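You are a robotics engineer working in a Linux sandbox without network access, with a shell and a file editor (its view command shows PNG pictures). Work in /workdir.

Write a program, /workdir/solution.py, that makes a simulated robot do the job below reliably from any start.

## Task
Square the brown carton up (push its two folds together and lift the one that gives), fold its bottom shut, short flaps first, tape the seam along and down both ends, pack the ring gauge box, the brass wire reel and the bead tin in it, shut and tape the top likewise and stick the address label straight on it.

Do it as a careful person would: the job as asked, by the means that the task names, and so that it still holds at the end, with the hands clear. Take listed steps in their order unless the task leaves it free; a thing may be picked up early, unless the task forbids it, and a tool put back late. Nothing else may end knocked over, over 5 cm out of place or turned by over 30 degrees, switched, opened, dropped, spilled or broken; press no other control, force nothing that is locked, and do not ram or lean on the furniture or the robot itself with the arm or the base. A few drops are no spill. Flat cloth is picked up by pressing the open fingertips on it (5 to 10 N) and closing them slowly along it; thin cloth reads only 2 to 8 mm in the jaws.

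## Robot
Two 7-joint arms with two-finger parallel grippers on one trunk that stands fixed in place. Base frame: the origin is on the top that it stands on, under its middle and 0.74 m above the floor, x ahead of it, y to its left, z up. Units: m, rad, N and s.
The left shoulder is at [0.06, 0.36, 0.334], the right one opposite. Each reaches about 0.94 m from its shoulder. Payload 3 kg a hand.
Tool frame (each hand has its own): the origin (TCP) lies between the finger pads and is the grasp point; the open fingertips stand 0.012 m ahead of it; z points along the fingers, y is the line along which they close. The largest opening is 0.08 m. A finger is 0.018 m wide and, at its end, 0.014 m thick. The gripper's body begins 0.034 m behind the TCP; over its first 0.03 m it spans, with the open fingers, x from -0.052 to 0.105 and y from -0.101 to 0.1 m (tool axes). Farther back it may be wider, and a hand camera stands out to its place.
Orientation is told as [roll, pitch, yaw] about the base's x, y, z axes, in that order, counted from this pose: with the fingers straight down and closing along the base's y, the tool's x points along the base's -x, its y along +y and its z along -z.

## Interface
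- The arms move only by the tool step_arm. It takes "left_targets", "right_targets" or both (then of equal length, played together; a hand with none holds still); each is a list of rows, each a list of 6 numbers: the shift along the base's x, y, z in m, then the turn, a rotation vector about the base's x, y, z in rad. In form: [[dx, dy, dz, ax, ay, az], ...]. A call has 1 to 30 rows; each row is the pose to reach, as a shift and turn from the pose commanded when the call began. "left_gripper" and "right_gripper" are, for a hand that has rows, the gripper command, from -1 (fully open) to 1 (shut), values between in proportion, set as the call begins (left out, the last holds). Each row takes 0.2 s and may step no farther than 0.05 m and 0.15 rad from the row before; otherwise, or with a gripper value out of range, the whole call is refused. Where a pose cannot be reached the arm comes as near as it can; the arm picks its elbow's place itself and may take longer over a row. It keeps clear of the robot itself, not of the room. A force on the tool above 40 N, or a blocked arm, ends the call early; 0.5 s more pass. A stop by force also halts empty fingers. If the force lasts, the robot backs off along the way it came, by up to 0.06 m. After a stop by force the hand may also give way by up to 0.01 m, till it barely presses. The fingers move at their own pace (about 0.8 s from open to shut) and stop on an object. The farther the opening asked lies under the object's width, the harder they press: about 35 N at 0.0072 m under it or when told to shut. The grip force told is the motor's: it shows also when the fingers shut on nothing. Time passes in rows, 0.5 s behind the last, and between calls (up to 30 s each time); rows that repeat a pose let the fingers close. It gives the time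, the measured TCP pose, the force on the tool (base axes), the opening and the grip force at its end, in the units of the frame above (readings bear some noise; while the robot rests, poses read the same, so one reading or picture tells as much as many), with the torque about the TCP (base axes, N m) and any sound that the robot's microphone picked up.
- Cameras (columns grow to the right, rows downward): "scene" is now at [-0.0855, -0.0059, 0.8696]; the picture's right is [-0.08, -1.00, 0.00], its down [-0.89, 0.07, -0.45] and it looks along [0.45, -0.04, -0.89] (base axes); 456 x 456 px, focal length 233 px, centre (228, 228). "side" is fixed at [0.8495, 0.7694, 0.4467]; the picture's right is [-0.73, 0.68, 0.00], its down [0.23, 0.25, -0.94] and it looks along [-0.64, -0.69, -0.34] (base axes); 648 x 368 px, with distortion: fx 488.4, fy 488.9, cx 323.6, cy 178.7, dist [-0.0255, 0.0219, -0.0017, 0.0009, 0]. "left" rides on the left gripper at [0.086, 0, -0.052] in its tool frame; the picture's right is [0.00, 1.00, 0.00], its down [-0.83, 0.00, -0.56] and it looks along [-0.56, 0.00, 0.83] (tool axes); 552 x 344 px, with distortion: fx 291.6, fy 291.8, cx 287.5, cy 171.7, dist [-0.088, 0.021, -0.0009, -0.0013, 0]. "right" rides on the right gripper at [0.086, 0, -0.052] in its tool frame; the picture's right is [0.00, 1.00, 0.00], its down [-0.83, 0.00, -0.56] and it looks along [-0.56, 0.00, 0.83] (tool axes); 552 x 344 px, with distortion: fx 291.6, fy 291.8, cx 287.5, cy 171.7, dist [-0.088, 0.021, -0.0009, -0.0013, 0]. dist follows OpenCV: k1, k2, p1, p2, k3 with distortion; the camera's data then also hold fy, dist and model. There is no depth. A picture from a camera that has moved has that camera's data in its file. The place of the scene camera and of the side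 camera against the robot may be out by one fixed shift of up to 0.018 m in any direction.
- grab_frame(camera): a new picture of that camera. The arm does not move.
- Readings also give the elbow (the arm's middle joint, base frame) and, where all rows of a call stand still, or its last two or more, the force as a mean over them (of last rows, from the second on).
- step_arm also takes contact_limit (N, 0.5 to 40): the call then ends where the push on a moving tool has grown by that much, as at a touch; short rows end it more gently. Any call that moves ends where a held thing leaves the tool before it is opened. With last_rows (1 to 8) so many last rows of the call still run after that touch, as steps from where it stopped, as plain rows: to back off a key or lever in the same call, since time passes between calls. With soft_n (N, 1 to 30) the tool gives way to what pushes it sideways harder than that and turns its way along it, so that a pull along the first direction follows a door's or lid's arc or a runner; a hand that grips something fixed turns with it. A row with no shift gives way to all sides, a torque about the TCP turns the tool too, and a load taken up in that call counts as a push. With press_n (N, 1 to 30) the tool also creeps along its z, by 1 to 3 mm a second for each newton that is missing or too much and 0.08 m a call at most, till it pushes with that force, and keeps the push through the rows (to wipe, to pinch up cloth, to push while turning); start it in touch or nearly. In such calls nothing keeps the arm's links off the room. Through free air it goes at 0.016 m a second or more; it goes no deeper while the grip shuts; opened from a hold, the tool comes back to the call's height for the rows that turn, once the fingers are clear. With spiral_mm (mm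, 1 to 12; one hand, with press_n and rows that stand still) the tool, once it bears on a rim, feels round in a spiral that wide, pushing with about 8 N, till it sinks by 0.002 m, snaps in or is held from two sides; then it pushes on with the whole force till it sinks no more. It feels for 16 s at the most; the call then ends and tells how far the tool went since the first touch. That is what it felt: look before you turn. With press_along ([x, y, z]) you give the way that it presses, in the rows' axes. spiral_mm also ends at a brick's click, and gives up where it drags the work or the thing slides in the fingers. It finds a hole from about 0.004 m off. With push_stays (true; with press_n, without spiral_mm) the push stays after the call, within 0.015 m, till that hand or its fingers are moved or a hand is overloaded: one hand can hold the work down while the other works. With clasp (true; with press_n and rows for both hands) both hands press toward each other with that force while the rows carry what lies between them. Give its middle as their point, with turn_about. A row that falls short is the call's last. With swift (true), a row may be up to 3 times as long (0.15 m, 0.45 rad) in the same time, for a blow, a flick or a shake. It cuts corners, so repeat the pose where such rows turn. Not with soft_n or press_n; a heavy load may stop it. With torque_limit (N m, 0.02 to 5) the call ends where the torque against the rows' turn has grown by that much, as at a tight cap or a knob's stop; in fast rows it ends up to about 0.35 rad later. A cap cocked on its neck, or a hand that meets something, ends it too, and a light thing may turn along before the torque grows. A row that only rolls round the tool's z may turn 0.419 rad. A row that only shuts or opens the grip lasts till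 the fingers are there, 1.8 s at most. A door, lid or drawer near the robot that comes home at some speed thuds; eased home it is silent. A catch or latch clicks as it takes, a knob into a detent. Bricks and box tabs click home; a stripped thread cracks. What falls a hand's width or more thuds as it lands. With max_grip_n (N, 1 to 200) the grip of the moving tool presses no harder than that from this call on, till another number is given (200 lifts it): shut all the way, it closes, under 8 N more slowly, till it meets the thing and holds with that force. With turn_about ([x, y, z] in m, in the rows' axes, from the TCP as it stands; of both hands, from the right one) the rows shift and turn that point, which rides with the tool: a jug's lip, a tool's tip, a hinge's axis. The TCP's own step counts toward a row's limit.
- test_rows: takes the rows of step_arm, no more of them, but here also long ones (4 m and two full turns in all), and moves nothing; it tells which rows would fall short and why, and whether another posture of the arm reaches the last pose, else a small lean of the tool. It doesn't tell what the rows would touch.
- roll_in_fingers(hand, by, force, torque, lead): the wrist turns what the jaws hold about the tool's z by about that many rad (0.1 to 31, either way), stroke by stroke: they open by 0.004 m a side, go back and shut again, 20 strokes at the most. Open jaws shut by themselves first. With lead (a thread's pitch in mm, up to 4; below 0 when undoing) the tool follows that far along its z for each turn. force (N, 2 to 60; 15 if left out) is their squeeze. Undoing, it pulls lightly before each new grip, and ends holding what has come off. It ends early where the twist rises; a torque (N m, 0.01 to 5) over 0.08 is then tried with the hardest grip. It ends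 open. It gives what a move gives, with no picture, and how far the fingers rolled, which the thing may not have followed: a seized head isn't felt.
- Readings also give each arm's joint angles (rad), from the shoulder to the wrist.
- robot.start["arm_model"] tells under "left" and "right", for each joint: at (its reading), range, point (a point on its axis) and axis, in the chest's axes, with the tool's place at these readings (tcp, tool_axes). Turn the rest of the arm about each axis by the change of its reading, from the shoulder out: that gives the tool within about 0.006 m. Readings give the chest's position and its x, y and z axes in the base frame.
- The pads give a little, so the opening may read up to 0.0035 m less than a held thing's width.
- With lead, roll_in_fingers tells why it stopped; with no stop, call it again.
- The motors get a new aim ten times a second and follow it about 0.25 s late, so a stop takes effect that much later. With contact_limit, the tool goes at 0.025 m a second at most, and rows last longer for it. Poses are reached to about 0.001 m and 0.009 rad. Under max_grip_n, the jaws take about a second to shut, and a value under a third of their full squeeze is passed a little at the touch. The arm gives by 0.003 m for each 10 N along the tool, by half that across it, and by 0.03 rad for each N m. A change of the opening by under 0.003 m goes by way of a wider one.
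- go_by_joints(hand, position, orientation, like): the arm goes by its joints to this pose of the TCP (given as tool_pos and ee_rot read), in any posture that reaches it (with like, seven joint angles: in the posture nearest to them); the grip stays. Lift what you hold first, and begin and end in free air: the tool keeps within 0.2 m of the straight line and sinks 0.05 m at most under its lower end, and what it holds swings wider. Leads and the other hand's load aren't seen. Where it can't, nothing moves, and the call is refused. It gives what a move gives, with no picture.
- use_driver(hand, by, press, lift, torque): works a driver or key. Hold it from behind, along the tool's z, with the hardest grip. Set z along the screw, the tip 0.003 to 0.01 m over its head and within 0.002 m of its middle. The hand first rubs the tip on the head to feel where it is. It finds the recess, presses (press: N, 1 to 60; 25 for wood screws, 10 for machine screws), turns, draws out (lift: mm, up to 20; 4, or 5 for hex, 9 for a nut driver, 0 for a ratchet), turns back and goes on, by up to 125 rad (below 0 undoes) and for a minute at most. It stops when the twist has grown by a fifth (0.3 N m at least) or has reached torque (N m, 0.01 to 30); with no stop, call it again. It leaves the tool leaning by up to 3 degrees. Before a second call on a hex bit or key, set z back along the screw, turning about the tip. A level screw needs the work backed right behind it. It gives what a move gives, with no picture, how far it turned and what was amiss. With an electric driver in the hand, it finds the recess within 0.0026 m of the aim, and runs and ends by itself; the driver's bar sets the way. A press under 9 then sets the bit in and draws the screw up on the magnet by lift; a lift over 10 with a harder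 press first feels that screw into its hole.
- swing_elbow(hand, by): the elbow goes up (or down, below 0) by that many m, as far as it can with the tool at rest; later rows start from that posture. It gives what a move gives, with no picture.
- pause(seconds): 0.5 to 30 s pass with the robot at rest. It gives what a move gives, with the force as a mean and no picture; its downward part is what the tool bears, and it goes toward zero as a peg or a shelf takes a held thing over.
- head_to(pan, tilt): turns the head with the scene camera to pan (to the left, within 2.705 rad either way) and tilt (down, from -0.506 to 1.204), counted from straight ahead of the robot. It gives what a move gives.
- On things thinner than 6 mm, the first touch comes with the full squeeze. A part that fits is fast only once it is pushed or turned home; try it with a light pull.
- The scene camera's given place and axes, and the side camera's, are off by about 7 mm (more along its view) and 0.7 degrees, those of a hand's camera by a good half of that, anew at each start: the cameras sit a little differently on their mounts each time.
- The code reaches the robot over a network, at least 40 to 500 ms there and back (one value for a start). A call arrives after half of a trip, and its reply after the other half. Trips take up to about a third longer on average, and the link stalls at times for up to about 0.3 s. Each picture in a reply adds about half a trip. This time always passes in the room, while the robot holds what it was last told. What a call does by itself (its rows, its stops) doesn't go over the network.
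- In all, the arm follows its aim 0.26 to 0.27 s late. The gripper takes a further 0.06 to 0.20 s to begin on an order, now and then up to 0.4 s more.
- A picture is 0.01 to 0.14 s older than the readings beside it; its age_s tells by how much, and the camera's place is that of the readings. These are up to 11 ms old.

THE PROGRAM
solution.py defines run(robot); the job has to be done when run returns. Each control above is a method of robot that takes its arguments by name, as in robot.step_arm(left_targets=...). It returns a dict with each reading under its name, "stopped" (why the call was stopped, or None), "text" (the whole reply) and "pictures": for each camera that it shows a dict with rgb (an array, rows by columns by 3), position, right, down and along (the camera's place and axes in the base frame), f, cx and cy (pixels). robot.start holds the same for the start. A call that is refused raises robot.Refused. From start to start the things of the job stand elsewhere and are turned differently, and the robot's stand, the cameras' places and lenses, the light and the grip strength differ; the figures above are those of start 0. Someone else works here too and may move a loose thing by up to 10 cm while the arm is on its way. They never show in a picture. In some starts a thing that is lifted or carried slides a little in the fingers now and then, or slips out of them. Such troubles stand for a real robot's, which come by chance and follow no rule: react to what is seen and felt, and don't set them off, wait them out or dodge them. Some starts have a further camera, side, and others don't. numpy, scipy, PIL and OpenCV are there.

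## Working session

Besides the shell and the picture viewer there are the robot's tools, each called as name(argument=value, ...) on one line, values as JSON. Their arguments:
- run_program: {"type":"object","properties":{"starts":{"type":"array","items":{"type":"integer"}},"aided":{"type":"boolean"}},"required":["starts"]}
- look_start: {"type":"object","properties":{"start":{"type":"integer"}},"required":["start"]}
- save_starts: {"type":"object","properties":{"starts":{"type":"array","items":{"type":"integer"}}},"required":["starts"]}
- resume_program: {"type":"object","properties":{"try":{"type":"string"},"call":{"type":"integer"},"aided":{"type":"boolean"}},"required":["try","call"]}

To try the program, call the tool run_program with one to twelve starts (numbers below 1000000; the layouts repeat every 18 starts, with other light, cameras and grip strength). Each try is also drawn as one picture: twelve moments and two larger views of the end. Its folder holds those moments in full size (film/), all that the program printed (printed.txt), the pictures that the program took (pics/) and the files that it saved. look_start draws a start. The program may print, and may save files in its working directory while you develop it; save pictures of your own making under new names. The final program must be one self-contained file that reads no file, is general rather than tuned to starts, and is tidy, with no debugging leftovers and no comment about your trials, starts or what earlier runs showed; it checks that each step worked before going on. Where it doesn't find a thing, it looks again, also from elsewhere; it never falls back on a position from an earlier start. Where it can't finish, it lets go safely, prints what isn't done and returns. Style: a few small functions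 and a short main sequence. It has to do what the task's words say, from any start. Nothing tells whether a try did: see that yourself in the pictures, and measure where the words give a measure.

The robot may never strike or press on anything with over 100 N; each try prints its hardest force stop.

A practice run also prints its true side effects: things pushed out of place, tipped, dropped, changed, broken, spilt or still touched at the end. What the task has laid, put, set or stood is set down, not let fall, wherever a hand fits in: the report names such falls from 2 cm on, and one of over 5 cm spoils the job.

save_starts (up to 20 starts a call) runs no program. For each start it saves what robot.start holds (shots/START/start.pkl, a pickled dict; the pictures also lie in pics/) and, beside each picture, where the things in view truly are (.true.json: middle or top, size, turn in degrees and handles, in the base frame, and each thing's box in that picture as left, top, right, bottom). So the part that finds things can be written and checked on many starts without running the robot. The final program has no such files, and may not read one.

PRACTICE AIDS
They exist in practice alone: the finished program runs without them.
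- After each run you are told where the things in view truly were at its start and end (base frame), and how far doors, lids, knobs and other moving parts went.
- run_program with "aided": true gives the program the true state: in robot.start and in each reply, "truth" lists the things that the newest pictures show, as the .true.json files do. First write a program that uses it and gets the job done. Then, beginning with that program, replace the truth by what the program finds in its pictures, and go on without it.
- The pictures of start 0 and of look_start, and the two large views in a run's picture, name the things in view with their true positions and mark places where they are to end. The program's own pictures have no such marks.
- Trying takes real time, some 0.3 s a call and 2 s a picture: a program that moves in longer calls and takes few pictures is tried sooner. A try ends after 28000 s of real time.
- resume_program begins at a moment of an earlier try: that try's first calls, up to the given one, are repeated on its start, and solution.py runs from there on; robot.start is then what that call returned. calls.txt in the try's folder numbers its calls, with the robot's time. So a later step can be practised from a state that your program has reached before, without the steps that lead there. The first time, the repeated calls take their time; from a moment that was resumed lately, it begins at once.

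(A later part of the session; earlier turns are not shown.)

```bash
cd /workdir; cat src/10_core.py src/20_sight.py
```

```text
"""Squares a flat carton up, shuts and tapes its bottom, packs it, shuts and tapes its top and labels it.

Poses are 4 x 4 matrices in the base frame; lengths are in m and angles in degrees.
"""
from collections import namedtuple
from contextlib import suppress

import cv2
import numpy as np
from scipy.spatial.transform import Rotation

LONG, WIDE, WALL, FLAP, CARD, TAPE = 0.21, 0.15, 0.101, 0.075, 0.004, 0.048
FLAP_TIP = WALL / 2 + FLAP
UPSIDE_DOWN, UPRIGHT = FLAP + WALL + 0.001, CARD + WALL
SPLAY = -76
X, Y, Z = np.eye(3)
DOWN = np.diag([-1.0, 1.0, -1.0, 1.0])
SIDE = {'left': 1, 'right': -1}
SHOULDER = {'left': np.array([0.06, 0.36, 0.334]), 'right': np.array([0.06, -0.36, 0.334])}
ITEMS = {'ring gauge box': (0.085, 0.045, 0.03), 'bead tin': (0.047, 0.047, 0.028), 'brass wire reel': (0.05, 0.05, 0.026)}
OPEN = 0.08

# The stages of the carton. Lying on a long wall: how far its walls are opened.
# Standing: the height of its upper creases, and how far its front, back and short flaps are folded in.
Lying = namedtuple('Lying', 'shear taped', defaults=[False])
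Standing = namedtuple('Standing', 'rim front back short taped', defaults=[False])
FLAT = Lying(2)


class Trouble(Exception):
    """A step did not work."""


def require(condition, message):
    if not condition:
        raise Trouble(message)


# ---------------------------------------------------------------- geometry

def sin(angle):
    return np.sin(np.radians(angle))


def cos(angle):
    return np.cos(np.radians(angle))


def at(x=0.0, y=0.0, z=0.0):
    pose = np.eye(4)
    pose[:3, 3] = x, y, z
    return pose


def spin(vector):
    """The turn by a rotation vector given in degrees."""
    pose = np.eye(4)
    pose[:3, :3] = Rotation.from_rotvec(np.radians(vector)).as_matrix()
    return pose


def rx(angle):
    return spin(angle * X)


def ry(angle):
    return spin(angle * Y)


def rz(angle):
    return spin(angle * Z)


def inv(pose):
    return np.linalg.inv(pose)


def place(pose):
    return pose[:3, 3]


def heading(pose):
    return np.degrees(np.arctan2(pose[1, 0], pose[0, 0]))


def apart(a, b):
    """Distance and angle between two poses."""
    turn = Rotation.from_matrix(a[:3, :3].T @ b[:3, :3]).magnitude()
    return np.linalg.norm(place(a) - place(b)), np.degrees(turn)


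def tool(x=0.0, y=0.0, z=0.0, roll=0, pitch=0, yaw=0):
    """Fingers down, twisted by yaw, then leaned with the wrist toward +x (pitch) and toward -y (roll)."""
    return at(x, y, z) @ rx(roll) @ ry(pitch) @ rz(yaw) @ DOWN


def raised(pose, height):
    return at(z=height) @ pose


def backed(pose, distance):
    return pose @ at(z=-distance)


def bearing(hand, pose):
    x, y, _ = place(pose) - SHOULDER[hand]
    return np.degrees(np.arctan2(y, x))


def beyond(hand, pose, distance, height):
    """The pose, raised and shifted away from that arm's base."""
    angle = bearing(hand, pose)
    return at(distance * cos(angle), distance * sin(angle), height) @ pose


def touching(point, normal, turn, opening=0.0):
    """The tool pose, turned as given, whose fingertips touch a plane at that point."""
    side = np.clip(-6 * turn[:3, :3].T @ normal, -1, 1)
    return at(*point) @ turn @ at(-0.009 * side[0], -(0.014 + opening / 2) * side[1], -0.012)


def unwound(hand, pose):
    """Place, lean and twist of a tool pose; the twist is counted within the range of that hand's wrist."""
    axis = np.cross(-Z, pose[:3, 2])
    lean = axis / max(np.linalg.norm(axis), 1e-9) * np.degrees(np.arccos(np.clip(-pose[2, 2], -1, 1)))
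    middle = bearing(hand, backed(pose, 0.2)) - 70 * SIDE[hand]
    twist = (heading(spin(-lean) @ pose @ DOWN) - middle + 180) % 360 - 180 + middle
    return np.r_[place(pose), lean, twist]


def wound(vector):
    return at(*vector[:3]) @ spin(vector[3:6]) @ rz(vector[6]) @ DOWN


# ---------------------------------------------------------------- the robot

PARKED = {hand: tool(0.48, 0.36 * side, 0.33) for hand, side in SIDE.items()}

# Joint angles from which each job keeps clear of the joints' limits and of the other arm,
# with the carton's front turned away from the robot and turned toward it.
POSTURES = {
    'park': ([-0.06, -0.38, 0.06, 2.48, 0.02, 1.05, -0.02], [-0.06, -0.38, 0.06, 2.48, 0.02, 1.05, -0.02]),
    'left fold': ([-0.1, -0.2, 0.0, 2.8, 0.1, 1.0, -0.4], [0, 0, 0, 2, 0, 1, 0]),
    'right fold': ([0.8, -0.1, 0.3, 2.7, 0.0, 0.6, -0.3], [0, 0, 0, 2, 0, 1, 0]),
    'upper flap': ([0.5, 1.0, 0.1, 1.2, 0.9, 2.1, -0.85], [0, 0, 0, 2, 0, 1, 0]),
    'front flap': ([-0.4, 1.2, 1.1, 1.4, -0.4, 2.2, -2.3], [0, 0, 0, 2, 0, 1, 0]),
    'short flaps': ([1.0, 0.1, 0.2, 2.3, -0.2, 0.8, 1.6], [0, 0, 0, 2, 0, 1, 0]),
    'back flap': ([0.7, -0.35, 0.7, 2.6, 0.6, 0.8, -0.4], [0, 0, 0, 2, 0, 1, 0]),
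    'taping': ([-1.2, 0.55, 1.1, 2.0, -0.5, 1.4, -0.3], [0, 0, 0, 2, 0, 1, 0]),
    'beside the gun': ([0.1, -0.5, 1.3, 2.5, 0.6, 0.9, 0.9], [0, 0, 0, 2, 0, 1, 0]),
    'gun back': ([0, 0.3, -0.3, 1.9, 0, 1.4, -0.8], [0, 0, 0, 2, 0, 1, 0]),
    'left end': ([-0.5, 1.3, 0.7, 1.6, 0.2, 2.3, -0.7], [0, 0, 0, 2, 0, 1, 0]),
    'right end': ([0.5, 1.3, 0.0, 1.2, 1.1, 2.5, -0.8], [0, 0, 0, 2, 0, 1, 0]),
}


class Rig:
    """The robot, moved by absolute poses; left and right name the hands that work at these ends of the carton."""

    def __init__(self, robot):
        self.robot = robot
        self.state = robot.start
        self.correction = dict.fromkeys(SIDE, np.eye(4))
        self.left, self.right = SIDE
        self.stages = [FLAT]
        self.things = {}
        self.homes = {}
        self.held = {}
        self.taken = {}
        self.packed = set()

    def call(self, control, **arguments):
        self.state = getattr(self.robot, control)(**arguments)

    def pose(self, hand):
        turn = Rotation.from_euler('xyz', self.state[hand + '_ee_rot']).as_rotvec()
        return at(*self.state[hand + '_tool_pos']) @ spin(np.degrees(turn)) @ DOWN

    def force(self, hand):
        return np.array(self.state[hand + '_contact_force'])

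    def opening(self, hand):
        return self.state[hand + '_opening']

    def aim(self, hand):
        """The commanded pose: the measured one without what the arm gives under its load."""
        pose, force = self.pose(hand), self.force(hand)
        give = 0.00015 * (force + pose[:3, 2] * (force @ pose[:3, 2]))
        return at(*(place(pose) - give)) @ spin(-1.7 * np.array(self.state[hand + '_torque'])) @ at(*-place(pose)) @ pose

    def rows(self, paths, step, swing):
        """One call's rows toward the waypoints; those that it reaches are taken off the paths."""
        start = {hand: self.aim(hand) for hand in paths}
        last = {hand: unwound(hand, start[hand]) for hand in paths}
        rows = {hand: [] for hand in paths}
        count = 0
        while all(paths.values()):
            way = {hand: 0 * last[hand] if path[0] is None else unwound(hand, path[0]) - last[hand]
                   for hand, path in paths.items()}
            parts = 1 + int(max(max(np.linalg.norm(w[:3]) / step, (np.linalg.norm(w[3:6]) + abs(w[6])) / swing)
                                for w in way.values()))
            for _ in range(parts):
                ahead = {hand: wound(last[hand] + way[hand] / parts) for hand in paths}
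                if count == 30 or any(apart(ahead[hand], start[hand])[1] > 160 for hand in paths):
                    return rows, last
                count += 1
                for hand in paths:
                    last[hand] = last[hand] + way[hand] / parts
                    turn = Rotation.from_matrix(ahead[hand][:3, :3] @ start[hand][:3, :3].T).as_rotvec()
                    rows[hand].append(np.r_[place(ahead[hand]) - place(start[hand]), turn].tolist())
            for path in paths.values():
                path.pop(0)
        return rows, last

    def follow(self, paths, grip=None, step=0.04, swing=7.5, **options):
        """Moves the hands through their waypoints (None holds still for a row); False if a touch ended it."""
        longest = max(map(len, paths.values()))
        paths = {hand: [*path] + [None] * (longest - len(path)) for hand, path in paths.items()}
        if grip is not None:
            openings = grip if isinstance(grip, dict) else dict.fromkeys(paths, grip)
            options.update({hand + '_gripper': 1 - 2 * opening / OPEN for hand, opening in openings.items()})
        while all(paths.values()):
            rows, ends = self.rows(paths, step, swing)
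            self.call('step_arm', **{hand + '_targets': rows[hand] for hand in rows}, **options)
            if self.state['stopped']:
                for hand in paths:
                    if 'left the tool' in self.state['stopped'] and f'{hand} hand' in self.state['stopped']:
                        self.held.pop(hand, None)
                require('as was asked' in self.state['stopped'], 'a move was ' + self.state['stopped'])
                return False
            for hand in paths:
                distance, angle = apart(self.pose(hand), wound(ends[hand]))
                require('press_n' in options or (distance < 0.012 and angle < 5), f'the {hand} hand fell short')
        return True

    def move(self, left, right, **options):
        return self.follow({self.left: left, self.right: right}, **options)

    def go(self, hand, *path, **options):
        return self.follow({hand: path}, **options)

    def grip(self, hand, opening, **options):
        self.go(hand, *[None] * 5, grip=opening, **options)
        return self.opening(hand)

    def press(self, hand, force):
        """Presses down, and keeps pressing until that hand is moved."""
        height = self.pose(hand)[2, 3]
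        self.go(hand, *[None] * 8, press_n=force, press_along=[0, 0, -1], push_stays=True)
        require(self.pose(hand)[2, 3] > height - 0.025, f'the {hand} hand finds nothing to press on')

    def posture(self, hand, pose, purpose):
        """Goes to a pose nearby in the arm's posture for that purpose, in stages if need be."""
        joints = POSTURES[purpose][self.left != 'left']
        angles = Rotation.from_matrix((pose @ DOWN)[:3, :3]).as_euler('xyz')
        start = np.array(self.state[hand + '_joint angles'])
        for part in (1, 0.3, 0.5, 0.75, 1):
            try:
                self.call('go_by_joints', hand=hand, position=place(pose).tolist(), orientation=angles.tolist(),
                          like=(start + part * (joints - start)).tolist())
            except self.robot.Refused:
                continue
            if part == 1:
                return
        self.go(hand, pose)

    def park(self, *hands):
        with suppress(Trouble):
            self.follow({hand: [PARKED[hand]] for hand in hands}, grip=OPEN)
        for hand in hands:
            if np.abs(np.subtract(self.state[hand + '_joint angles'], POSTURES['park'][0])).max() > 0.25:
                self.posture(hand, PARKED[hand], 'park')

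    def view(self, hand):
        return View(self.robot.grab_frame(camera=hand)['pictures'][hand], self.correction[hand])


# ---------------------------------------------------------------- sight
# A thing is found by laying a model of its edges and colours over the pictures of the hand cameras.

CAMERA = at(0.086, 0, -0.052) @ ry(-34.2) @ rz(90)

# Ranges of log(red / green), log(green / blue) and log(green), counted from the table's colour.
COLOURS = {
    'wood': ((-0.06, 0.05), (-0.06, 0.2), (-0.45, 0.3)),
    'card': ((0.015, 0.22), (-0.18, 0.2), (-1.8, -0.15)),
    'tape': ((0.12, 0.6), (0.06, 1.2), (-1.5, 0.1)),
    'red': ((0.5, 3), (-0.7, -0.1), (-3, 0)),
    'teal': ((-3, -0.3), (-0.65, -0.3), (-1.5, 0.5)),
    'yellow': ((-0.1, 0.15), (0.15, 2), (-0.6, 0.5)),
    'cream': ((-0.16, 0), (-0.32, 0.05), (-0.6, 0.4)),
    'white': ((-0.25, -0.05), (-0.6, -0.3), (-0.1, 1)),
    'grey': ((-0.28, -0.08), (-0.6, -0.3), (-0.75, -0.1)),
    'dark': ((-0.4, -0.03), (-0.8, -0.25), (-4, -0.55)),
}


def viewpoint(target, distance, roll=0, pitch=0, yaw=0):
    """The tool pose whose camera looks at the target from that far, leaned and twisted as in tool()."""
    return tool(*target, roll, pitch, yaw) @ at(z=-distance) @ rz(90) @ inv(CAMERA)


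class View:
    """An undistorted picture, with its camera's pose, its colours and its edges."""

    def __init__(self, picture, correction):
        self.pose = np.eye(4)
        self.pose[:3] = np.column_stack([picture[key] for key in ('right', 'down', 'along', 'position')])
        self.pose = self.pose @ correction
        self.lens = np.array([[picture['f'], 0, picture['cx']], [0, picture.get('fy', picture['f']), picture['cy']], [0, 0, 1]])
        rgb = cv2.undistort(picture['rgb'], self.lens, np.array(picture.get('dist', [0.0] * 5)))
        rgb = cv2.GaussianBlur(rgb.astype(np.float32), (0, 0), 0.8)
        tone = np.log(rgb + 6) @ np.float32([[1, 0, 0], [-1, 1, 1], [0, -1, 0]])
        warm = tone[(cv2.inRange(tone, (0, 0.33, 0), (0.3, 0.85, 9)) > 0) & (rgb[..., 0] < 245)]
        require(len(warm) > 500, 'the table is not in the picture')
        wooden = warm @ [-1, 1, 0.5]
        table = np.median(warm[wooden > np.percentile(wooden, 60)], axis=0)
        self.tone = tone - table
        mixed = rgb @ np.float32([[2, 0, 0], [-2, 2, 1], [0, -2, 0]]) / np.exp(table[2])
        slope = cv2.Sobel(mixed, -1, 1, 0) + 1j * cv2.Sobel(mixed, -1, 0, 1)
        size = np.sqrt((np.abs(slope) ** 2).sum(axis=2)) + 1e-6
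        twice = (slope ** 2).sum(axis=2) / size / (1.4 * cv2.GaussianBlur(size, (0, 0), 2.5) + 0.2)
        self.maps = {('edges', 0): np.dstack([twice.real, twice.imag]).astype(np.float32)}

    def map(self, name, blur):
        if (name, 0) not in self.maps:
            low, high = np.float32(COLOURS[name]).T
            inside = np.minimum(self.tone - low, high - self.tone) / np.float32([0.04, 0.08, 0.2])
            self.maps[name, 0] = np.clip(0.5 + inside, 0, 1).prod(axis=2)
        if (name, blur) not in self.maps:
            self.maps[name, blur] = cv2.GaussianBlur(self.maps[name, 0], (0, 0), blur)
        return self.maps[name, blur]

    def pixels(self, poses, points):
        seen = np.float32(self.lens @ inv(self.pose)[:3] @ poses) @ np.float32(np.c_[points, np.ones(len(points))].T)
        depth = np.maximum(seen[:, 2], 0.01)
        return seen[:, 0] / depth, seen[:, 1] / depth

    def tones(self, pose, points):
        return cv2.remap(self.tone, *self.pixels(pose[None], np.array(points)), cv2.INTER_LINEAR)[0]

    def match(self, poses, part, blur):
        """For each pose, how much of a model's part the picture shows, from 0 to 1."""
        name, _, points = part
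        u, v = self.pixels(poses, points[:, :3])
        found = cv2.remap(self.map(name, blur), u, v, cv2.INTER_LINEAR)
        if name == 'edges':
            du, dv = np.subtract(self.pixels(poses, points[:, :3] + 0.003 * points[:, 3:]), (u, v))
            found = (found[..., 0] * (dv * dv - du * du) - found[..., 1] * 2 * du * dv) / (du * du + dv * dv + 1e-9)
        return found.mean(axis=1)


def rectangle(length, width, frame=np.eye(4)):
    return [place(frame @ at(x * length / 2, y * width / 2)) for x, y in ((1, 1), (-1, 1), (-1, -1), (1, -1), (1, 1))]


def circle(radius, frame=np.eye(4)):
    return [place(frame @ rz(angle) @ at(radius)) for angle in range(0, 361, 15)]


def edges(*lines, spacing=0.012, weight=1.5):
    """The part of a model that is made of edges along these polylines."""
    points = []
    for start, end in (pair for line in lines for pair in zip(np.array(line), np.array(line)[1:])):
        length = np.linalg.norm(end - start)
        count = max(1, round(length / spacing))
        points += [np.r_[start + (end - start) * (k + 0.5) / count, (end - start) / length] for k in range(count)]
    return 'edges', weight, np.array(points)


def patch(colour, *outlines, sizes=(0.3, 0.6, 0.85), weight=1.0):
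    """The part of a model that has this colour: its outlines, shrunk or grown to these sizes."""
    rings = [np.mean(line[1:], axis=0) * (1 - size) + size * np.array(line) for line in outlines for size in sizes]
    around = sum(np.linalg.norm(np.diff(ring, axis=0), axis=1).sum() for ring in rings)
    return colour, weight, edges(*rings, spacing=around / 80)[2]


def fit(views, model, guess, reach, tries=20000):
    """The pose within reach (x, y, z, turn, shear) of the guess that suits the views best, and how well (up to 1)."""
    def poses(steps):
        x, y, z, turn, shear = steps.T
        none = 0 * x
        moves = [[cos(turn + shear), -sin(turn), none, x], [sin(turn + shear), cos(turn), none, y],
                 [none, none, none + 1, z], [none, none, none, none + 1]]
        return guess @ middle @ np.moveaxis(moves, 2, 0) @ inv(middle)

    points = np.vstack([part[2][:, :3] for part in model])
    middle, radius = at(*points.mean(axis=0)), np.hypot(*points.std(axis=0)[:2])
    pixel = np.linalg.norm(place(guess @ middle) - place(views[0].pose)) / views[0].lens[0, 0]
    stride = pixel * np.array([1, 1, 1, 57 / radius, 57 / radius])
    random, reach = np.random.default_rng(0), np.array(reach)
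    steps = random.uniform(-1, 1, (tries, 5)) * reach
    for blur, kept in zip(np.geomspace(min(9, radius / pixel / 4), 0.7, 11), (200, 150, 100, 70, 50, 30, 20, 10, 5, 3, 1)):
        trial = poses(steps)
        scores = sum(part[1] * view.match(trial, part, round(blur, 1)) for part in model for view in views)
        best = steps[np.argsort(-scores)[:kept]]
        noise = random.normal(size=(800, 5)) * random.uniform(0.1, 1, (800, 1)) * stride * blur ** 1.3
        steps = np.clip(np.r_[best, best[random.integers(kept, size=800)] + noise], -reach, reach)
    return poses(best)[0], scores.max() / len(views) / sum(max(part[1], 0) for part in model)
```

```bash
cd /workdir; cat src/25_things.py src/30_square.py
```

```text
BOARD = at(z=0.133) @ ry(54)


def finger_model():
    """The dark pads of the open fingers, in the camera's frame."""
    pad = [(0, 0.0375, 0.0066), (0.009, 0.0387, 0.0093), (0.009, 0.0492, 0.0095), (0.009, 0.0493, -0.0055),
           (-0.009, 0.0486, -0.0054), (-0.009, 0.0404, -0.0052)]
    pads = [[place(inv(CAMERA) @ at(x, side * y, z)) for x, y, z in pad + pad[:1]] for side in (1, -1)]
    return [edges(*[line[:-1] for line in pads], spacing=0.002), patch('dark', *pads, weight=0.3), patch('white', *pads, weight=-0.3)]


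def edge_model():
    def line(x):
        return [(x, -0.4, 0), (x, 0.4, 0)]
    return [edges(line(0)), ('wood', 0.5, edges(line(-0.008), line(-0.03))[2]),
            ('wood', -1, edges(line(0.008), line(0.03))[2])]


def lying_model(shear, taped):
    back = WALL / 2 + CARD if taped else FLAP_TIP
    folds = [(y + up * WIDE * cos(shear), 1.5 * CARD + up * WIDE * sin(shear))
             for y, up in ((-LONG / 2, 0), (-LONG / 2, 1), (LONG / 2, 1), (LONG / 2, 0))][:3 + (shear > 50)]
    front, rear, *creases = [[(x, *fold) for fold in folds] for x in (FLAP_TIP, -back, WALL / 2, -WALL / 2)]
    outline = front + rear[::-1] + front[:1]
    walls = [[front[k], front[k + 1], rear[k + 1], rear[k], front[k]] for k in range(len(folds) - 1)]
    inner = edges(*[line[1:3] for line in creases], *zip(front[1:-1], rear[1:-1]), weight=0.7)
    return [edges(outline), inner, patch('card', *walls, sizes=(0.3, 0.6, 0.8, 0.93))]


def standing_model(rim, front, back, short, taped):
    x, y = WIDE / 2 + CARD / 2, LONG / 2 + CARD / 2
    corners = edges(*[[(a * x, b * y, 0), (a * x, b * y, rim)] for a in (1, -1) for b in (1, -1)], weight=0.5)
    faces = [rectangle(FLAP, LONG - CARD, rz(turn) @ at(x, 0, rim) @ ry(-90 - angle) @ at(FLAP / 2))
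             for turn, angle in ((0, front), (180, back))]
    if front == back == 90:
        top, strip = at(z=rim + 0.001), TAPE * taped
        seam = [[place(top @ at(a * strip / 2, b * LONG / 2)) for b in (1, -1)] for a in (1, -1)]
        beside = [rectangle(0.045, LONG, top @ at(side * 0.051)) for side in (1, -1)]
        return [edges(rectangle(WIDE + 0.002, LONG, top)), edges(*seam, weight=1), corners, patch('card', *beside, weight=0.7)]
    if short < 80:
        faces += [rectangle(FLAP, WIDE - CARD, rz(turn) @ at(y, 0, rim - CARD) @ ry(-90 - short) @ at(FLAP / 2)) for turn in (90, -90)]
    return [edges(*[face[3:] for face in faces]), corners, patch('card', *faces[1:], sizes=(0.5, 0.9), weight=0.7)]


def gun_model():
    roll, handle = at(0.105, -0.0534, 0.027), rectangle(0.129, 0.021, at(0.229, -0.026, 0.014))
    return [edges(circle(0.054, roll), circle(0.037, roll), handle, spacing=0.008), patch('red', circle(0.037, roll), weight=0.5),
            patch('red', handle), patch('tape', circle(0.045, roll), sizes=(1,), weight=0.5)]


def tray_model():
    outline = rectangle(0.18, 0.18)
    return [edges(outline), patch('grey', outline, sizes=(0.75, 0.85)), patch('wood', outline, sizes=(1.2,), weight=0.3)]


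def item_model(name):
    length, width, height = ITEMS[name]
    top = at(z=height / 2)
    if name == 'ring gauge box':
        outline = rectangle(length, width, top)
        return [edges(outline, spacing=0.005), patch('yellow', outline, weight=0.5), patch('grey', outline, weight=-0.7),
                patch('card', outline, weight=-0.5), patch('wood', outline, sizes=(1.25,), weight=-0.3)]
    outline = circle(width / 2, top)
    if name == 'bead tin':
        return [edges(outline), patch('teal', outline)]
    return [edges(outline, circle(0.0155, top)), patch('cream', outline, sizes=(0.45,), weight=0.5),
            patch('dark', outline, sizes=(0.85,), weight=0.5)]


def leaflet_model():
    board = rectangle(0.325, 0.42, BOARD)
    return [edges(board), patch('wood', board, sizes=(0.97,), weight=-0.7), patch('wood', board, sizes=(1.1,), weight=0.5)]


def label_model(in_feeder):
    outline = rectangle(0.114, 0.076, at(z=0.002))
    feeder = rectangle(0.108, 0.118, at(-0.03))[:4]
    label = [edges(outline, spacing=0.006), patch('white', outline, sizes=(0.5, 0.93))]
    return label + [edges(feeder, weight=1), patch('dark', feeder, sizes=(0.85,), weight=0.5)] * in_feeder


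# Each thing's model, and the height of its frame above the table.
MODELS = {'flat carton': (lying_model(*FLAT), 0), 'leaflet': (leaflet_model(), 0), 'tape gun': (gun_model(), 0.029), 'address label': (label_model(True), 0.075),
          'tray': (tray_model(), 0.012), **{name: (item_model(name), 0.004 + ITEMS[name][2] / 2) for name in ITEMS}}
FOUND = 0.4


def middle_of(name):
    return at(*np.vstack([part[2][:, :2] for part in MODELS[name][0]]).mean(axis=0))


def over(target, distance, hand):
    """A viewpoint above the target, leaned where the target lies near the robot."""
    pitch = np.interp(target[0], [0, 0.2, 0.36, 0.55], [35, 10, 10, -20])
    return viewpoint(target, distance, pitch=pitch, roll=-10 * SIDE[hand] * (abs(target[1]) > 0.45))


def best_place(view, name):
    """Where in the whole view a thing is most likely, and how well it fits there."""
    model, height = MODELS[name]
    target = place(view.pose @ at(z=(height - view.pose[2, 3]) / view.pose[2, 2]))
    return fit([view], model, at(*target) @ inv(middle_of(name)), (0.25, 0.38, 0, 180, 0))


def search(rig, hand, name):
    """Looks for a thing from one place after another."""
    for x, y in ((0.25, 0.15), (0.1, 0.1), (0.15, 0.55), (0.45, 0.3), (0.3, -0.1)):
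        rig.go(hand, over((x, y * SIDE[hand], 0), 0.45, hand))
        pose, score = best_place(rig.view(hand), name)
        if score > FOUND + 0.05:
            rig.things[name] = pose
            return pose
    raise Trouble(f'the {name} is not to be seen')


def glance(rig, view, name, reach=0.13):
    """Brings the known place of a thing up to date; False if the view does not show it near there."""
    model, middle = MODELS[name][0], middle_of(name)
    pose, score = fit([view], model, rig.things[name], (reach, reach, 0, 700 * reach, 0))
    turned, better = fit([view], model, pose @ middle @ rz(180) @ inv(middle), (0.04, 0.04, 0, 10, 0), 3000)
    if score > FOUND:
        rig.things[name] = turned if better > score else pose
    return score > FOUND


def look_at(rig, hand, name, distance):
    """Looks at a thing from above; searches for it if it is not where it was."""
    for _ in range(2):
        if name in rig.things:
            rig.go(hand, over(place(rig.things[name] @ middle_of(name)), distance, hand), grip=OPEN)
            if glance(rig, rig.view(hand), name):
                return rig.things[name]
        search(rig, hand, name)
    return rig.things[name]


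def stays(rig, hand, name):
    """Whether a thing is still where it was seen, now that the hand is near; brings its place up to date."""
    before = rig.things[name]
    after, score = fit([rig.view(hand)], MODELS[name][0], before, (0.05, 0.05, 0, 25, 0), 6000)
    if score > 0.2 and np.linalg.norm(place((after - before) @ middle_of(name))) < 0.012:
        rig.things[name] = after
    return rig.things[name] is after


def close_in(rig, hand, name, distance, way, opening):
    """Looks at a thing and goes the way toward it, again if it has been moved meanwhile; gives its place."""
    for _ in range(4):
        path = way(look_at(rig, hand, name, distance))
        rig.go(hand, *path, grip=opening)
        if stays(rig, hand, name):
            return rig.things[name]
        rig.go(hand, path[0])
    raise Trouble(f'the {name} is not where it seemed to be')


def recognise(rig, views, stages):
    """Which of these stages the carton is in, if any; brings its frame up to date."""
    fits = {stage: fit(views, (lying_model if isinstance(stage, Lying) else standing_model)(*stage), rig.box,
                       (0.12, 0.12, 0, 35, 8), 6000) for stage in stages}
    stage = max(fits, key=lambda stage: fits[stage][1])
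    box, score = fits[stage]
    if score > FOUND:
        rig.box = at(*place(box)) @ rz(heading(box @ rz(90)) - 90)
        return stage


def look_at_carton(rig, roll=32):
    """Looks at the carton from both its ends; gives which of the stages that it may have reached it is in."""
    for distance, pitch in ((0.36, 20), (0.4, 8), (0.42, 30)):
        middle = place(rig.box) + 0.125 * Z
        pitch -= np.interp(middle[0], [0.33, 0.5], [0, 25])
        rig.follow({hand: [viewpoint(middle, distance, roll=2 - roll * side, pitch=pitch + 5 * side)] for hand, side in SIDE.items()}, grip=OPEN)
        rig.views = {hand: rig.view(hand) for hand in SIDE}
        stage = recognise(rig, list(rig.views.values()), rig.stages)
        if stage:
            rig.stages = [stage]
            return stage
    raise Trouble('the carton is not as it should be')


def survey(rig):
    """Sets the hand cameras right by the fingers in their pictures, and finds the things and the table's edge."""
    rig.follow({hand: [viewpoint((0.22, 0.27 * side, 0), 0.5, pitch=15)] for hand, side in SIDE.items()}, grip=OPEN)
    for hand in SIDE:
        view = rig.view(hand)
        fingers, _ = fit([view], finger_model(), view.pose, (0.01, 0.012, 0.018, 1.2, 0), 3000)
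        rig.correction[hand] = rig.correction[hand] @ inv(fingers) @ view.pose
    views = [rig.view(hand) for hand in SIDE]
    for name in ('flat carton', 'tape gun', 'address label', 'tray'):
        pose, score = max((best_place(view, name) for view in views), key=lambda found: found[1])
        if score > FOUND:
            rig.things[name] = pose
    edge, score = fit(views, edge_model(), at(0.38), (0.2, 0, 0, 50, 0), 3000)
    require(score > 0.3, "the table's edge is not to be seen")
    settle(rig, edge)


def settle(rig, edge):
    rig.spot = at(min(0.288, edge[0, 3] - 0.089), 0.135) @ rz(-12)
    rig.bed = at(min(0.278, edge[0, 3] - 0.054), 0.135) @ rz(-12)
    rig.lean = 20
    if edge[0, 3] > 0.55:
        rig.left, rig.right = 'right', 'left'
        rig.spot = rig.bed = at(0.5, -0.15) @ rz(200)
        rig.lean = 0


# ---------------------------------------------------------------- squaring up
# The carton's frame lies on the table under the middle of its walls, with y along its long walls.
# While it lies, x points to the flaps by which it will be stood up.

NOTCH = 0.05


def slide(rig, name, goal, touches):
    """Slides a thing under two fingertips, set down where they keep clearest of the robot; it turns only while it slides."""
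    for _ in range(5):
        hand = nearer_hand(rig.things.get(name, goal) @ middle_of(name))
        thing = look_at(rig, hand, name, 0.4)
        distance, angle = apart(thing, goal)
        if distance < 0.01 and angle < 4:
            return thing
        rig.park(hand)
        hand, touch = touches
        detour = np.clip(0.0025 * angle - distance / 2, 0, 0.04)
        halfway = beyond(hand, wound((unwound(hand, thing @ touch) + unwound(hand, goal @ touch)) / 2), -detour, 0)
        rig.go(hand, raised(thing @ touch, 0.15), raised(thing @ touch, 0.02), grip=OPEN)
        rig.go(hand, thing @ touch, step=0.005)
        rig.go(hand, *[None] * 6, halfway, goal @ touch, step=0.012, swing=3, press_n=16, press_along=[0, 0, -1])
        rig.go(hand, raised(goal @ touch, 0.15))
        rig.park(hand)
        rig.things[name] = goal
    raise Trouble(f'the {name} does not slide to its place')


def nearer_hand(pose):
    return 'left' if pose[1, 3] > 0 else 'right'


def against_left_fold(rig, shear):
    across = LONG / 2 + WIDE * cos(shear) + CARD * sin(shear) + 0.014
    return rig.box @ tool(0, across, max(0.018, WIDE * sin(shear) + 0.011 - shear / 8000), pitch=rig.lean + 7)


def astride_left_fold(rig, shear):
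    """One finger pushes the fold, the other keeps the wall above from tipping up."""
    lean = np.interp(shear, [90, 135], [18, 2])
    depth = NOTCH * sin(lean)
    across = LONG / 2 + WIDE * cos(shear) + CARD * sin(shear) - depth * min(sin(lean), cos(shear) / sin(shear))
    height = 2 * CARD + WIDE * sin(shear) - depth - np.interp(shear, [70, 88, 115, 135], [0, 0.006, 0.004, 0])
    return rig.box @ tool(0, across, height, roll=-lean, pitch=rig.lean + 5) @ at(0.009, -NOTCH / 2, -0.012)


def against_right_fold(rig, shear):
    """Shut fingers as a stop; as the wall comes up, the hand draws back and its body takes over."""
    across = min(-CARD * sin(shear), 0.056 * cos(shear) / sin(shear) - 0.046) - LONG / 2
    return rig.box @ tool(0, across - 0.009, 0.0143, yaw=90)


def come_down(rig, left, right, opening):
    """Sets the hands down just outside these poses at the two folds."""
    left, right = shifted(rig.box, left, y=0.012), shifted(rig.box, right, y=-0.012)
    rig.move([raised(left, 0.12)], [raised(right, 0.15)], grip={rig.left: opening, rig.right: 0})
    rig.posture(rig.left, raised(left, 0.12), 'left fold')
    rig.posture(rig.right, raised(right, 0.15), 'right fold')
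    rig.move([raised(left, 0.015)], [raised(right, 0.015)])
    rig.move([raised(left, 0.006)], [raised(right, 0.006)], step=0.004, contact_limit=8)
    rig.move([left], [right], step=0.001, contact_limit=6)
    require(apart(rig.pose(rig.right), right)[0] < 0.006, 'the fingers do not come down beside the folds')


def follow_folds(rig, at_left_fold, shears):
    rig.move([at_left_fold(rig, shear) for shear in shears], [against_right_fold(rig, shear) for shear in shears])


def give_way(rig):
    """Pushes the folds of the flat carton together and lifts the left one, which then gives."""
    left, right = against_left_fold(rig, FLAT.shear), against_right_fold(rig, FLAT.shear)
    come_down(rig, left, right, 0)
    rig.move([None] * 12, [None], clasp=True, press_n=20)
    rig.box = rig.box @ at(y=place(inv(rig.box) @ (rig.pose(rig.left) + rig.pose(rig.right) - left - right))[1] / 2)
    for shears, force in ((range(2, 15, 2), 20), (range(14, 27, 2), 10)):
        path = [against_left_fold(rig, shear) for shear in shears]
        offset = at(*(place(rig.aim(rig.left)) - place(path[0]))[:2])
        rig.move([offset @ pose for pose in path], [None], clasp=True, press_n=force)
    follow_folds(rig, against_left_fold, [*range(29, 72, 3), *[72] * 12, *range(67, 21, -5)])
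    rig.move(*[[shifted(rig.box, rig.pose(hand), 0, 0.01 * side, 0.1)] for hand, side in ((rig.left, 1), (rig.right, -1))])


def push_open(rig, first):
    """Opens the walls well past square, so that they spring back to square."""
    come_down(rig, astride_left_fold(rig, first), against_right_fold(rig, first), NOTCH)
    follow_folds(rig, astride_left_fold, range(first, 96, 3))
    rig.go(rig.right, rig.box @ tool(0.03, -0.185, 0.07, yaw=90), rig.box @ tool(0.16, -0.25, 0.22, yaw=60))
    rig.go(rig.left, *[astride_left_fold(rig, shear) for shear in range(98, 138, 3)], None)
    rig.call('pause', seconds=15)
    rig.go(rig.left, *[raised(astride_left_fold(rig, shear), 0.008) for shear in range(131, 82, -3)])
    rig.go(rig.left, raised(rig.pose(rig.left), 0.06))
    rig.park(*SIDE)


def square_up(rig):
    shear = FLAT.shear if rig.stages == [FLAT] else look_at_carton(rig).shear
    rig.stages = [Lying(shear) for shear in (FLAT.shear, 15, 30, 45, 60, 70, 80, 90)]
    if shear < 30:
        rig.box = slide(rig, 'flat carton', rig.bed, (rig.right, tool(0, 0.03, 0.023, yaw=90)))
        give_way(rig)
    if shear < 90:
        push_open(rig, max(shear, 28) - 7)
    require(look_at_carton(rig).shear == 90, 'the walls do not stand square')


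def stand_up(rig):
    """Takes the lying carton by its upper long flap and stands it on its other end."""
    stage = look_at_carton(rig)
    if isinstance(stage, Standing):
        return
    rim = UPRIGHT if stage.taped else UPSIDE_DOWN
    grip = at(FLAP_TIP - 0.006, -0.05, WIDE + 1.5 * CARD) @ rz(-10) @ tool(pitch=90, yaw=90)
    start, end = rig.box @ grip, rig.spot @ at(WIDE / 2 + CARD, 0, rim - WALL / 2) @ ry(-90) @ grip
    rig.park(*SIDE)
    rig.go(rig.right, raised(backed(start, 0.05), 0.08), grip=0.03)
    rig.posture(rig.right, raised(backed(start, 0.05), 0.04), 'upper flap')
    rig.go(rig.right, backed(start, 0.04), start, step=0.015)
    require(rig.grip(rig.right, 0) > 0.0003, 'the upper flap is not in the fingers')
    rig.stages.append(Standing(rim, 0, 0, 0))
    path = [wound(unwound(rig.right, start) * (1 - part) + unwound(rig.right, end) * part) for part in np.linspace(0, 1, 10)]
    for pose, turned in zip(path, range(0, 91, 10)):
        pose[2, 3] = 0.025 + end[2, 3] * sin(turned) + start[2, 3] * cos(turned)
    rig.go(rig.right, *path, raised(end, 0.008), step=0.025, swing=5)
    rig.go(rig.right, raised(end, -0.004), step=0.002, contact_limit=3)
    rig.grip(rig.right, 0.03)
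    rig.go(rig.right, backed(rig.pose(rig.right), 0.06))
    rig.park(*SIDE)
    rig.box = rig.spot
    require(isinstance(look_at_carton(rig), Standing), 'the carton does not stand')
```

```bash
cd /workdir; cat src/40_shut.py src/50_turn.py
```

```text
# ---------------------------------------------------------------- shutting and taping
# The frame of the standing carton lies on the table under its middle, with x forward and y along the seam.

ROLLER = 0.012
ON_GUN = tool(0.182, -0.0255, 0, pitch=25)
ON_ROLLER = at(0, -0.0067) @ ON_GUN
GUN_UPRIGHT = ry(-90) @ rx(180)
GUN_CARRIED = {'left': tool(0.55, 0.5, 0.22, pitch=25, yaw=-20), 'right': tool(0.4, -0.65, 0.25, yaw=-100)}
GUN_TURNED = {'left': tool(0.5, 0.45, 0.33, pitch=25, yaw=-170), 'right': tool(0.45, -0.5, 0.36, pitch=-25, yaw=10)}


def shifted(box, pose, x=0.0, y=0.0, z=0.0):
    """The pose, shifted along the carton's axes."""
    return at(*box[:3, :3] @ (x, y, z)) @ pose


def on_flap(outward, hinge, angle, lever, turn, opening=0.0):
    """The fingertips against the outside of a flap that is folded in by that angle."""
    along, normal = Z * cos(angle) - outward * sin(angle), outward * cos(angle) + Z * sin(angle)
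    return touching(hinge + lever * along + CARD * normal, normal, turn, opening)


def fold_short_flaps(rig, box, rim):
    """Bends both short flaps in at once, past level, since they spring back."""
    def path(side):
        hinge, turn = np.array([-0.017, side * LONG / 2, rim - CARD]), tool(roll=-38 * side, pitch=23)
        arc = [on_flap(side * Y, hinge, angle, 0.035, turn) for angle in (*range(0, 126, 5), *[125] * 8, *range(115, 54, -15))]
        toward = [at(0.08, 0.04 * side, 0.06), at(0.06, 0.03 * side), at(y=0.02 * side)]
        away = [at(0.02, 0.02 * side, 0.06), at(0.08, 0.03 * side, 0.09)]
        return [box @ pose for pose in [shift @ arc[0] for shift in toward] + arc + [shift @ arc[-1] for shift in away]]
    rig.move(path(1), path(-1), grip=0)


def fold_long_flaps(rig, box, flaps):
    """Folds the front flap and the back flap down; the right hand stays on the seam."""
    def front(angle):
        pitch = np.interp(angle, [-70, 0], [70, 32])
        lever = np.interp(angle, [0, 45], [0.058, 0.052]) + 0.009 * np.clip(6 * cos(angle + pitch), -1, 1)
        return box @ on_flap(X, np.array([WIDE / 2, 0.055, rim]), angle, lever, tool(pitch=pitch, yaw=180), 0.05)

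    def back(angle):
        crosswise = tool(roll=10, pitch=np.interp(angle, [25, 86], [12, 0]), yaw=90)
        return pushed @ on_flap(-X, np.array([-WIDE / 2, -0.082, rim]), angle, 0.06, crosswise, 0.016)

    rim, first = flaps.rim, min(flaps.front, 15) - 14
    pushed = box @ at(-0.004 * (rim == UPSIDE_DOWN))
    hold, aside = box @ tool(-0.036, 0, rim + 0.006, pitch=-6), box @ tool(-0.035, -0.07, rim + 0.1, pitch=-6)
    down, up = ([raised(hold, 0.03), hold], [raised(hold, 0.03), aside]) if first < 0 else ([aside], [aside])
    rig.move([box @ tool(0.24, 0.25, rim + 0.2, pitch=25), shifted(box, front(first), 0.06, 0, 0.08)],
             [None, raised(hold, 0.1)], grip={rig.left: 0.05, rig.right: OPEN})
    rig.posture(rig.left, shifted(box, front(first), 0.06, 0, 0.08), 'front flap')
    rig.posture(rig.right, raised(hold, 0.1), 'short flaps')
    rig.move([shifted(box, front(first), 0.06), front(first)], down, step=0.012)
    rig.go(rig.left, *[front(angle) for angle in np.arange(68, first, -4)[::-1]])
    rig.go(rig.right, *up, step=0.025)
    rig.go(rig.left, *[front(angle) for angle in range(72, 89, 4)])
    rig.go(rig.right, raised(back(-22), 0.05), grip=0.016)
    rig.posture(rig.right, raised(back(-22), 0.05), 'back flap')
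    rig.press(rig.left, 22)
    seam = pushed @ touching((0, -0.082, rim + CARD + 0.002), Z, tool(roll=10, yaw=90))
    rig.go(rig.right, *[back(angle) for angle in range(-22, 87, 4)], seam, step=0.01)
    rig.press(rig.right, 20)
    rig.go(rig.left, shifted(box, rig.pose(rig.left), 0.03, 0.03, 0.08), box @ viewpoint(Z * rim, 0.3, roll=-38, pitch=rig.lean - 6, yaw=-80), grip=OPEN)
    flaps = recognise(rig, [rig.view(rig.left)], [flaps] if flaps.taped else [Standing(rim, *angles, 90) for angles in ((90, 90), (90, 47), (47, 90))])
    require(flaps and flaps.front == flaps.back, 'the long flaps are not held down')


def take_gun(rig):
    rig.park(rig.left)
    grip = close_in(rig, rig.left, 'tape gun', 0.38, lambda gun: [beyond(rig.left, gun @ ON_GUN, 0.08, 0.12), backed(gun @ ON_GUN, 0.06)], OPEN) @ ON_GUN
    rig.go(rig.left, grip, step=0.015)
    require(0.012 < rig.grip(rig.left, 0) < 0.03, 'the tape gun is not in the fingers')
    rig.held[rig.left] = 'tape gun'
    rig.taken.setdefault(rig.left, grip)
    rig.go(rig.left, beyond(rig.left, grip, 0.01, 0.02), beyond(rig.left, grip, 0.05, 0.1), GUN_CARRIED[rig.left])


def fetch_gun(rig):
    take_gun(rig)
    rig.posture(rig.left, GUN_CARRIED[rig.left], 'taping')
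    rig.go(rig.left, GUN_TURNED[rig.left])


def put_down(rig, hand):
    """Sets the held thing down where the hand took it."""
    grip = rig.taken[hand]
    rig.go(hand, beyond(hand, grip, 0.05, 0.1), beyond(hand, grip, 0.01, 0.03), raised(grip, 0.015))
    rig.go(hand, raised(grip, -0.008), step=0.002, contact_limit=4)
    rig.grip(hand, min(rig.opening(hand) + 0.025, OPEN))
    del rig.held[hand]
    rig.go(hand, backed(grip, 0.05), beyond(hand, grip, 0.08, 0.16))


def return_gun(rig):
    if rig.left not in rig.held:
        take_gun(rig)
    else:
        rig.go(rig.left, GUN_TURNED[rig.left], GUN_CARRIED[rig.left])
        rig.posture(rig.left, GUN_CARRIED[rig.left], 'gun back')
    put_down(rig, rig.left)
    rig.things['tape gun'] = rig.taken[rig.left] @ inv(ON_GUN)


def tape_seam(rig, box, rim):
    """Rolls the gun up the left end, along the seam and down the right end, and cuts the tape there."""
    top = rim + 0.002
    level = top + ROLLER

    def gun(y, z, lean):
        return box @ at(0, y, z) @ rx(lean) @ GUN_UPRIGHT @ ON_ROLLER

    def roller():
        return place(inv(box) @ rig.aim(rig.left) @ inv(ON_ROLLER))[1:]

    def roll(points, toward, force=8, **options):
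        along = box[:3, :3] @ toward
        rig.go(rig.left, *[gun(*point) for point in points], step=0.005, swing=2.5, press_n=force, press_along=along.tolist(), **options)
        return roller()

    def line(start, end):
        return np.linspace(start, end, 12)

    rig.go(rig.left, gun(0.2, top + 0.02, -10), gun(0.175, top - 0.04, -42), gun(0.145, top - 0.058, -48))
    require(not rig.go(rig.left, gun(0.1, top - 0.058, -48), step=0.002, contact_limit=3), 'the roller does not meet the carton')
    y, z = roller()
    near, far = y - ROLLER + 0.002, y - ROLLER - LONG - 2 * CARD
    roll([(y, z, -48)] * 12 + [(y, top - 0.002, -48)], -Y, 9)
    rig.go(rig.left, *[gun(near + 0.013 * cos(a), top + 0.015 * sin(a), min(a / 6 - 48, -36)) for a in range(10, 111, 20)], step=0.004)
    y, z = roll([(near - 0.005, level + 0.002, -36)] * 6, -Z)
    roll(line((y, z, -36), (0.045, z, -15)), -Z, push_stays=True)
    hold_back_flap(rig, box, top)
    y, z = roller()
    y, z = roll(line((y, z, -15), (-0.03, z, 20)), -Z)
    roll(line((y, z, 20), (far + 0.003, z, 62)), -Z)
    rig.go(rig.left, *[gun(far - 0.015 * sin(a), top + 0.013 * cos(a), 61 + a / 10) for a in range(10, 111, 20)], step=0.004)
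    y, z = roller()
    y, z = roll([(y, z, 73)] * 15 + [(y, top - 0.064, 73)], Y, 9)
    roll([*line((y, z, 73), (y, z, 45)), *line((y, z, 45), (y - 0.016, z, 25))], Y, 6)
    rig.go(rig.left, gun(-0.16, z, 25), step=0.01)
    rig.go(rig.left, gun(-0.17, top + 0.05, 25), shifted(box, gun(-0.1, top + 0.06, 10), 0.12), shifted(box, gun(0.2, top + 0.04, 0), 0.1))
    rig.go(rig.right, raised(rig.pose(rig.right), 0.04), box @ tool(0.05, -0.04, rim + 0.12), box @ tool(0.2, -0.25, rim + 0.15))


def hold_back_flap(rig, box, top):
    """Takes the right hand off the seam, out of the gun's way, and holds the carton down by its back flap."""
    hold = box @ touching((-0.066, -0.032, top + 0.005), Z, tool(pitch=-26))
    rig.go(rig.right, shifted(box, rig.pose(rig.right), 0, -0.02, 0.04), box @ tool(-0.02, -0.1, top + 0.06), grip=OPEN)
    rig.posture(rig.right, box @ tool(-0.02, -0.1, top + 0.06), 'beside the gun')
    rig.go(rig.right, box @ tool(-0.06, -0.07, top + 0.055, pitch=-14), raised(hold, 0.025), hold)
    rig.press(rig.right, 20)


def tape_shows(view, box, rim, side):
    """Whether the view shows tape, redder than the card beside it, down that end and along that half of the seam."""
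    def redness(across, stretch):
        return np.median(view.tones(box, [(x, side * y, z) for x in across for y, z in np.linspace(*stretch, 5)])[:, :2].sum(axis=1))
    down = [[(LONG / 2 + CARD, rim - depth), (LONG / 2 + CARD, rim - depth - 0.012)] for depth in (0.012, 0.024, 0.036)]
    along = [[(y, rim), (y + 0.02, rim)] for y in (0, 0.02, 0.04, 0.06, 0.08)]
    return all(redness((-0.01, 0, 0.01), stretch) - redness((-0.05, -0.04, 0.04, 0.05), stretch) > 0.13 for stretch in down + along)


def shut_and_tape(rig):
    flaps = look_at_carton(rig)
    rim = flaps.rim
    if flaps.short == 0:
        rig.stages.append(flaps._replace(short=62))
        fold_short_flaps(rig, rig.box, rim)
        flaps = look_at_carton(rig)
        require(flaps.short > 0, 'the short flaps are not folded in')
    rig.stages += [Standing(rim, 47, 0, 85), Standing(rim, 47, 47, 85)]
    fold_long_flaps(rig, rig.box, flaps)
    require(attempt(rig, fetch_gun, [rig.left]), 'the tape gun is not in the hand')
    rig.stages = [Standing(rim, 47, 47, 85), Standing(rim, 90, 90, 90, True)]
    tape_seam(rig, rig.box, rim)
    require(attempt(rig, return_gun, [rig.left]), 'the tape gun is not back in its place')
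    rig.park(*SIDE)
    require(look_at_carton(rig, roll=40).taped and all(tape_shows(rig.views[hand], rig.box, rim, side)
                                                      for hand, side in ((rig.left, 1), (rig.right, -1))),
            'the tape does not cover the seam and both ends')


# ---------------------------------------------------------------- turning over

def lay_down(rig):
    """Clasps the upside-down carton by its ends and lays it on its back wall."""
    def hands(frame, half_span):
        return [frame @ at(0.058, side * half_span, 0.138) @ ry(90 + rig.lean) @ tool(roll=-20 * side, yaw=-90 * side) for side in (1, -1)]

    def move(frames, half_span, **options):
        return rig.move(*zip(*[hands(frame, half_span) for frame in frames]), **options)

    def turned(angle, x, z):
        return rig.bed @ at(x, 0, z) @ ry(-angle) @ at(z=WALL / 2 - UPSIDE_DOWN)

    if isinstance(look_at_carton(rig), Lying):
        return
    box, lying = rig.box, turned(90, 0, WIDE / 2 + CARD)
    rig.park(*SIDE)
    move([box @ at(0.12, 0, 0.14)], 0.17, grip=0.034)
    for hand, pose, purpose in zip((rig.left, rig.right), hands(box @ at(0.1, 0, 0.04), 0.15), ('left end', 'right end')):
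        rig.posture(hand, pose, purpose)
    move([box @ at(0.06), box], 0.135, step=0.02)
    move([box], 0.126)
    rig.stages.append(Lying(90, True))
    rig.move([None] * 8, [None], clasp=True, press_n=10)
    half_span = np.linalg.norm(place(rig.aim(rig.left)) - place(rig.aim(rig.right))) / 2
    turning = [turned(angle, 0.03, 0.15) for angle in (10, 30, 50, 70, 90)]
    move([raised(box, 0.02), *turning, raised(lying, 0.009)], half_span, clasp=True, press_n=10, step=0.02, swing=5)
    move([raised(lying, 0.001)], half_span, step=0.002)
    move([lying], 0.14)
    move([turned(90, 0.08, 0.19)], 0.16)
    rig.park(*SIDE)
    rig.box = rig.bed
    require(isinstance(look_at_carton(rig), Lying), 'the carton does not lie on its side')


def splay_front_flap(rig):
    """Holds the carton by its back flap and bends the front flap far out, so that a hand fits in."""
    def inside(angle):
        pitch = np.interp(angle, [-120, -60, 0], [35, 10, 5])
        along, normal = Z * cos(angle) - X * sin(angle), -X * cos(angle) - Z * sin(angle)
        return box @ touching(np.array([WIDE / 2, 0.045, UPRIGHT]) + 0.058 * along, normal, tool(pitch=pitch, yaw=180), 0.04)

    if look_at_carton(rig).front < 0:
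        return
    box = rig.box
    grip = box @ tool(-WIDE / 2 - CARD / 2, -0.05, UPRIGHT + FLAP - 0.006, roll=10, yaw=90)
    rig.park(*SIDE)
    rig.go(rig.right, backed(grip, 0.08), grip=0.03)
    rig.go(rig.right, grip, step=0.015)
    require(rig.grip(rig.right, 0) > 0.0003, 'the back flap is not in the fingers')
    rig.press(rig.right, 15)
    rig.stages.append(Standing(UPRIGHT, SPLAY, 0, 0))
    rig.go(rig.left, shifted(box, inside(10), 0.08, 0.08, 0.12), raised(inside(10), 0.05), grip=0.04)
    rig.go(rig.left, *[inside(angle) for angle in range(10, -129, -6)], step=0.012)
    rig.call('pause', seconds=8)
    rig.go(rig.left, *[inside(angle) for angle in range(-120, -49, 10)], shifted(box, inside(-50), 0.04, 0.04, 0.1))
    rig.grip(rig.right, 0.03)
    rig.go(rig.right, backed(grip, 0.06))
    rig.park(*SIDE)
    require(look_at_carton(rig).front < 0, 'the front flap does not stay out')
```

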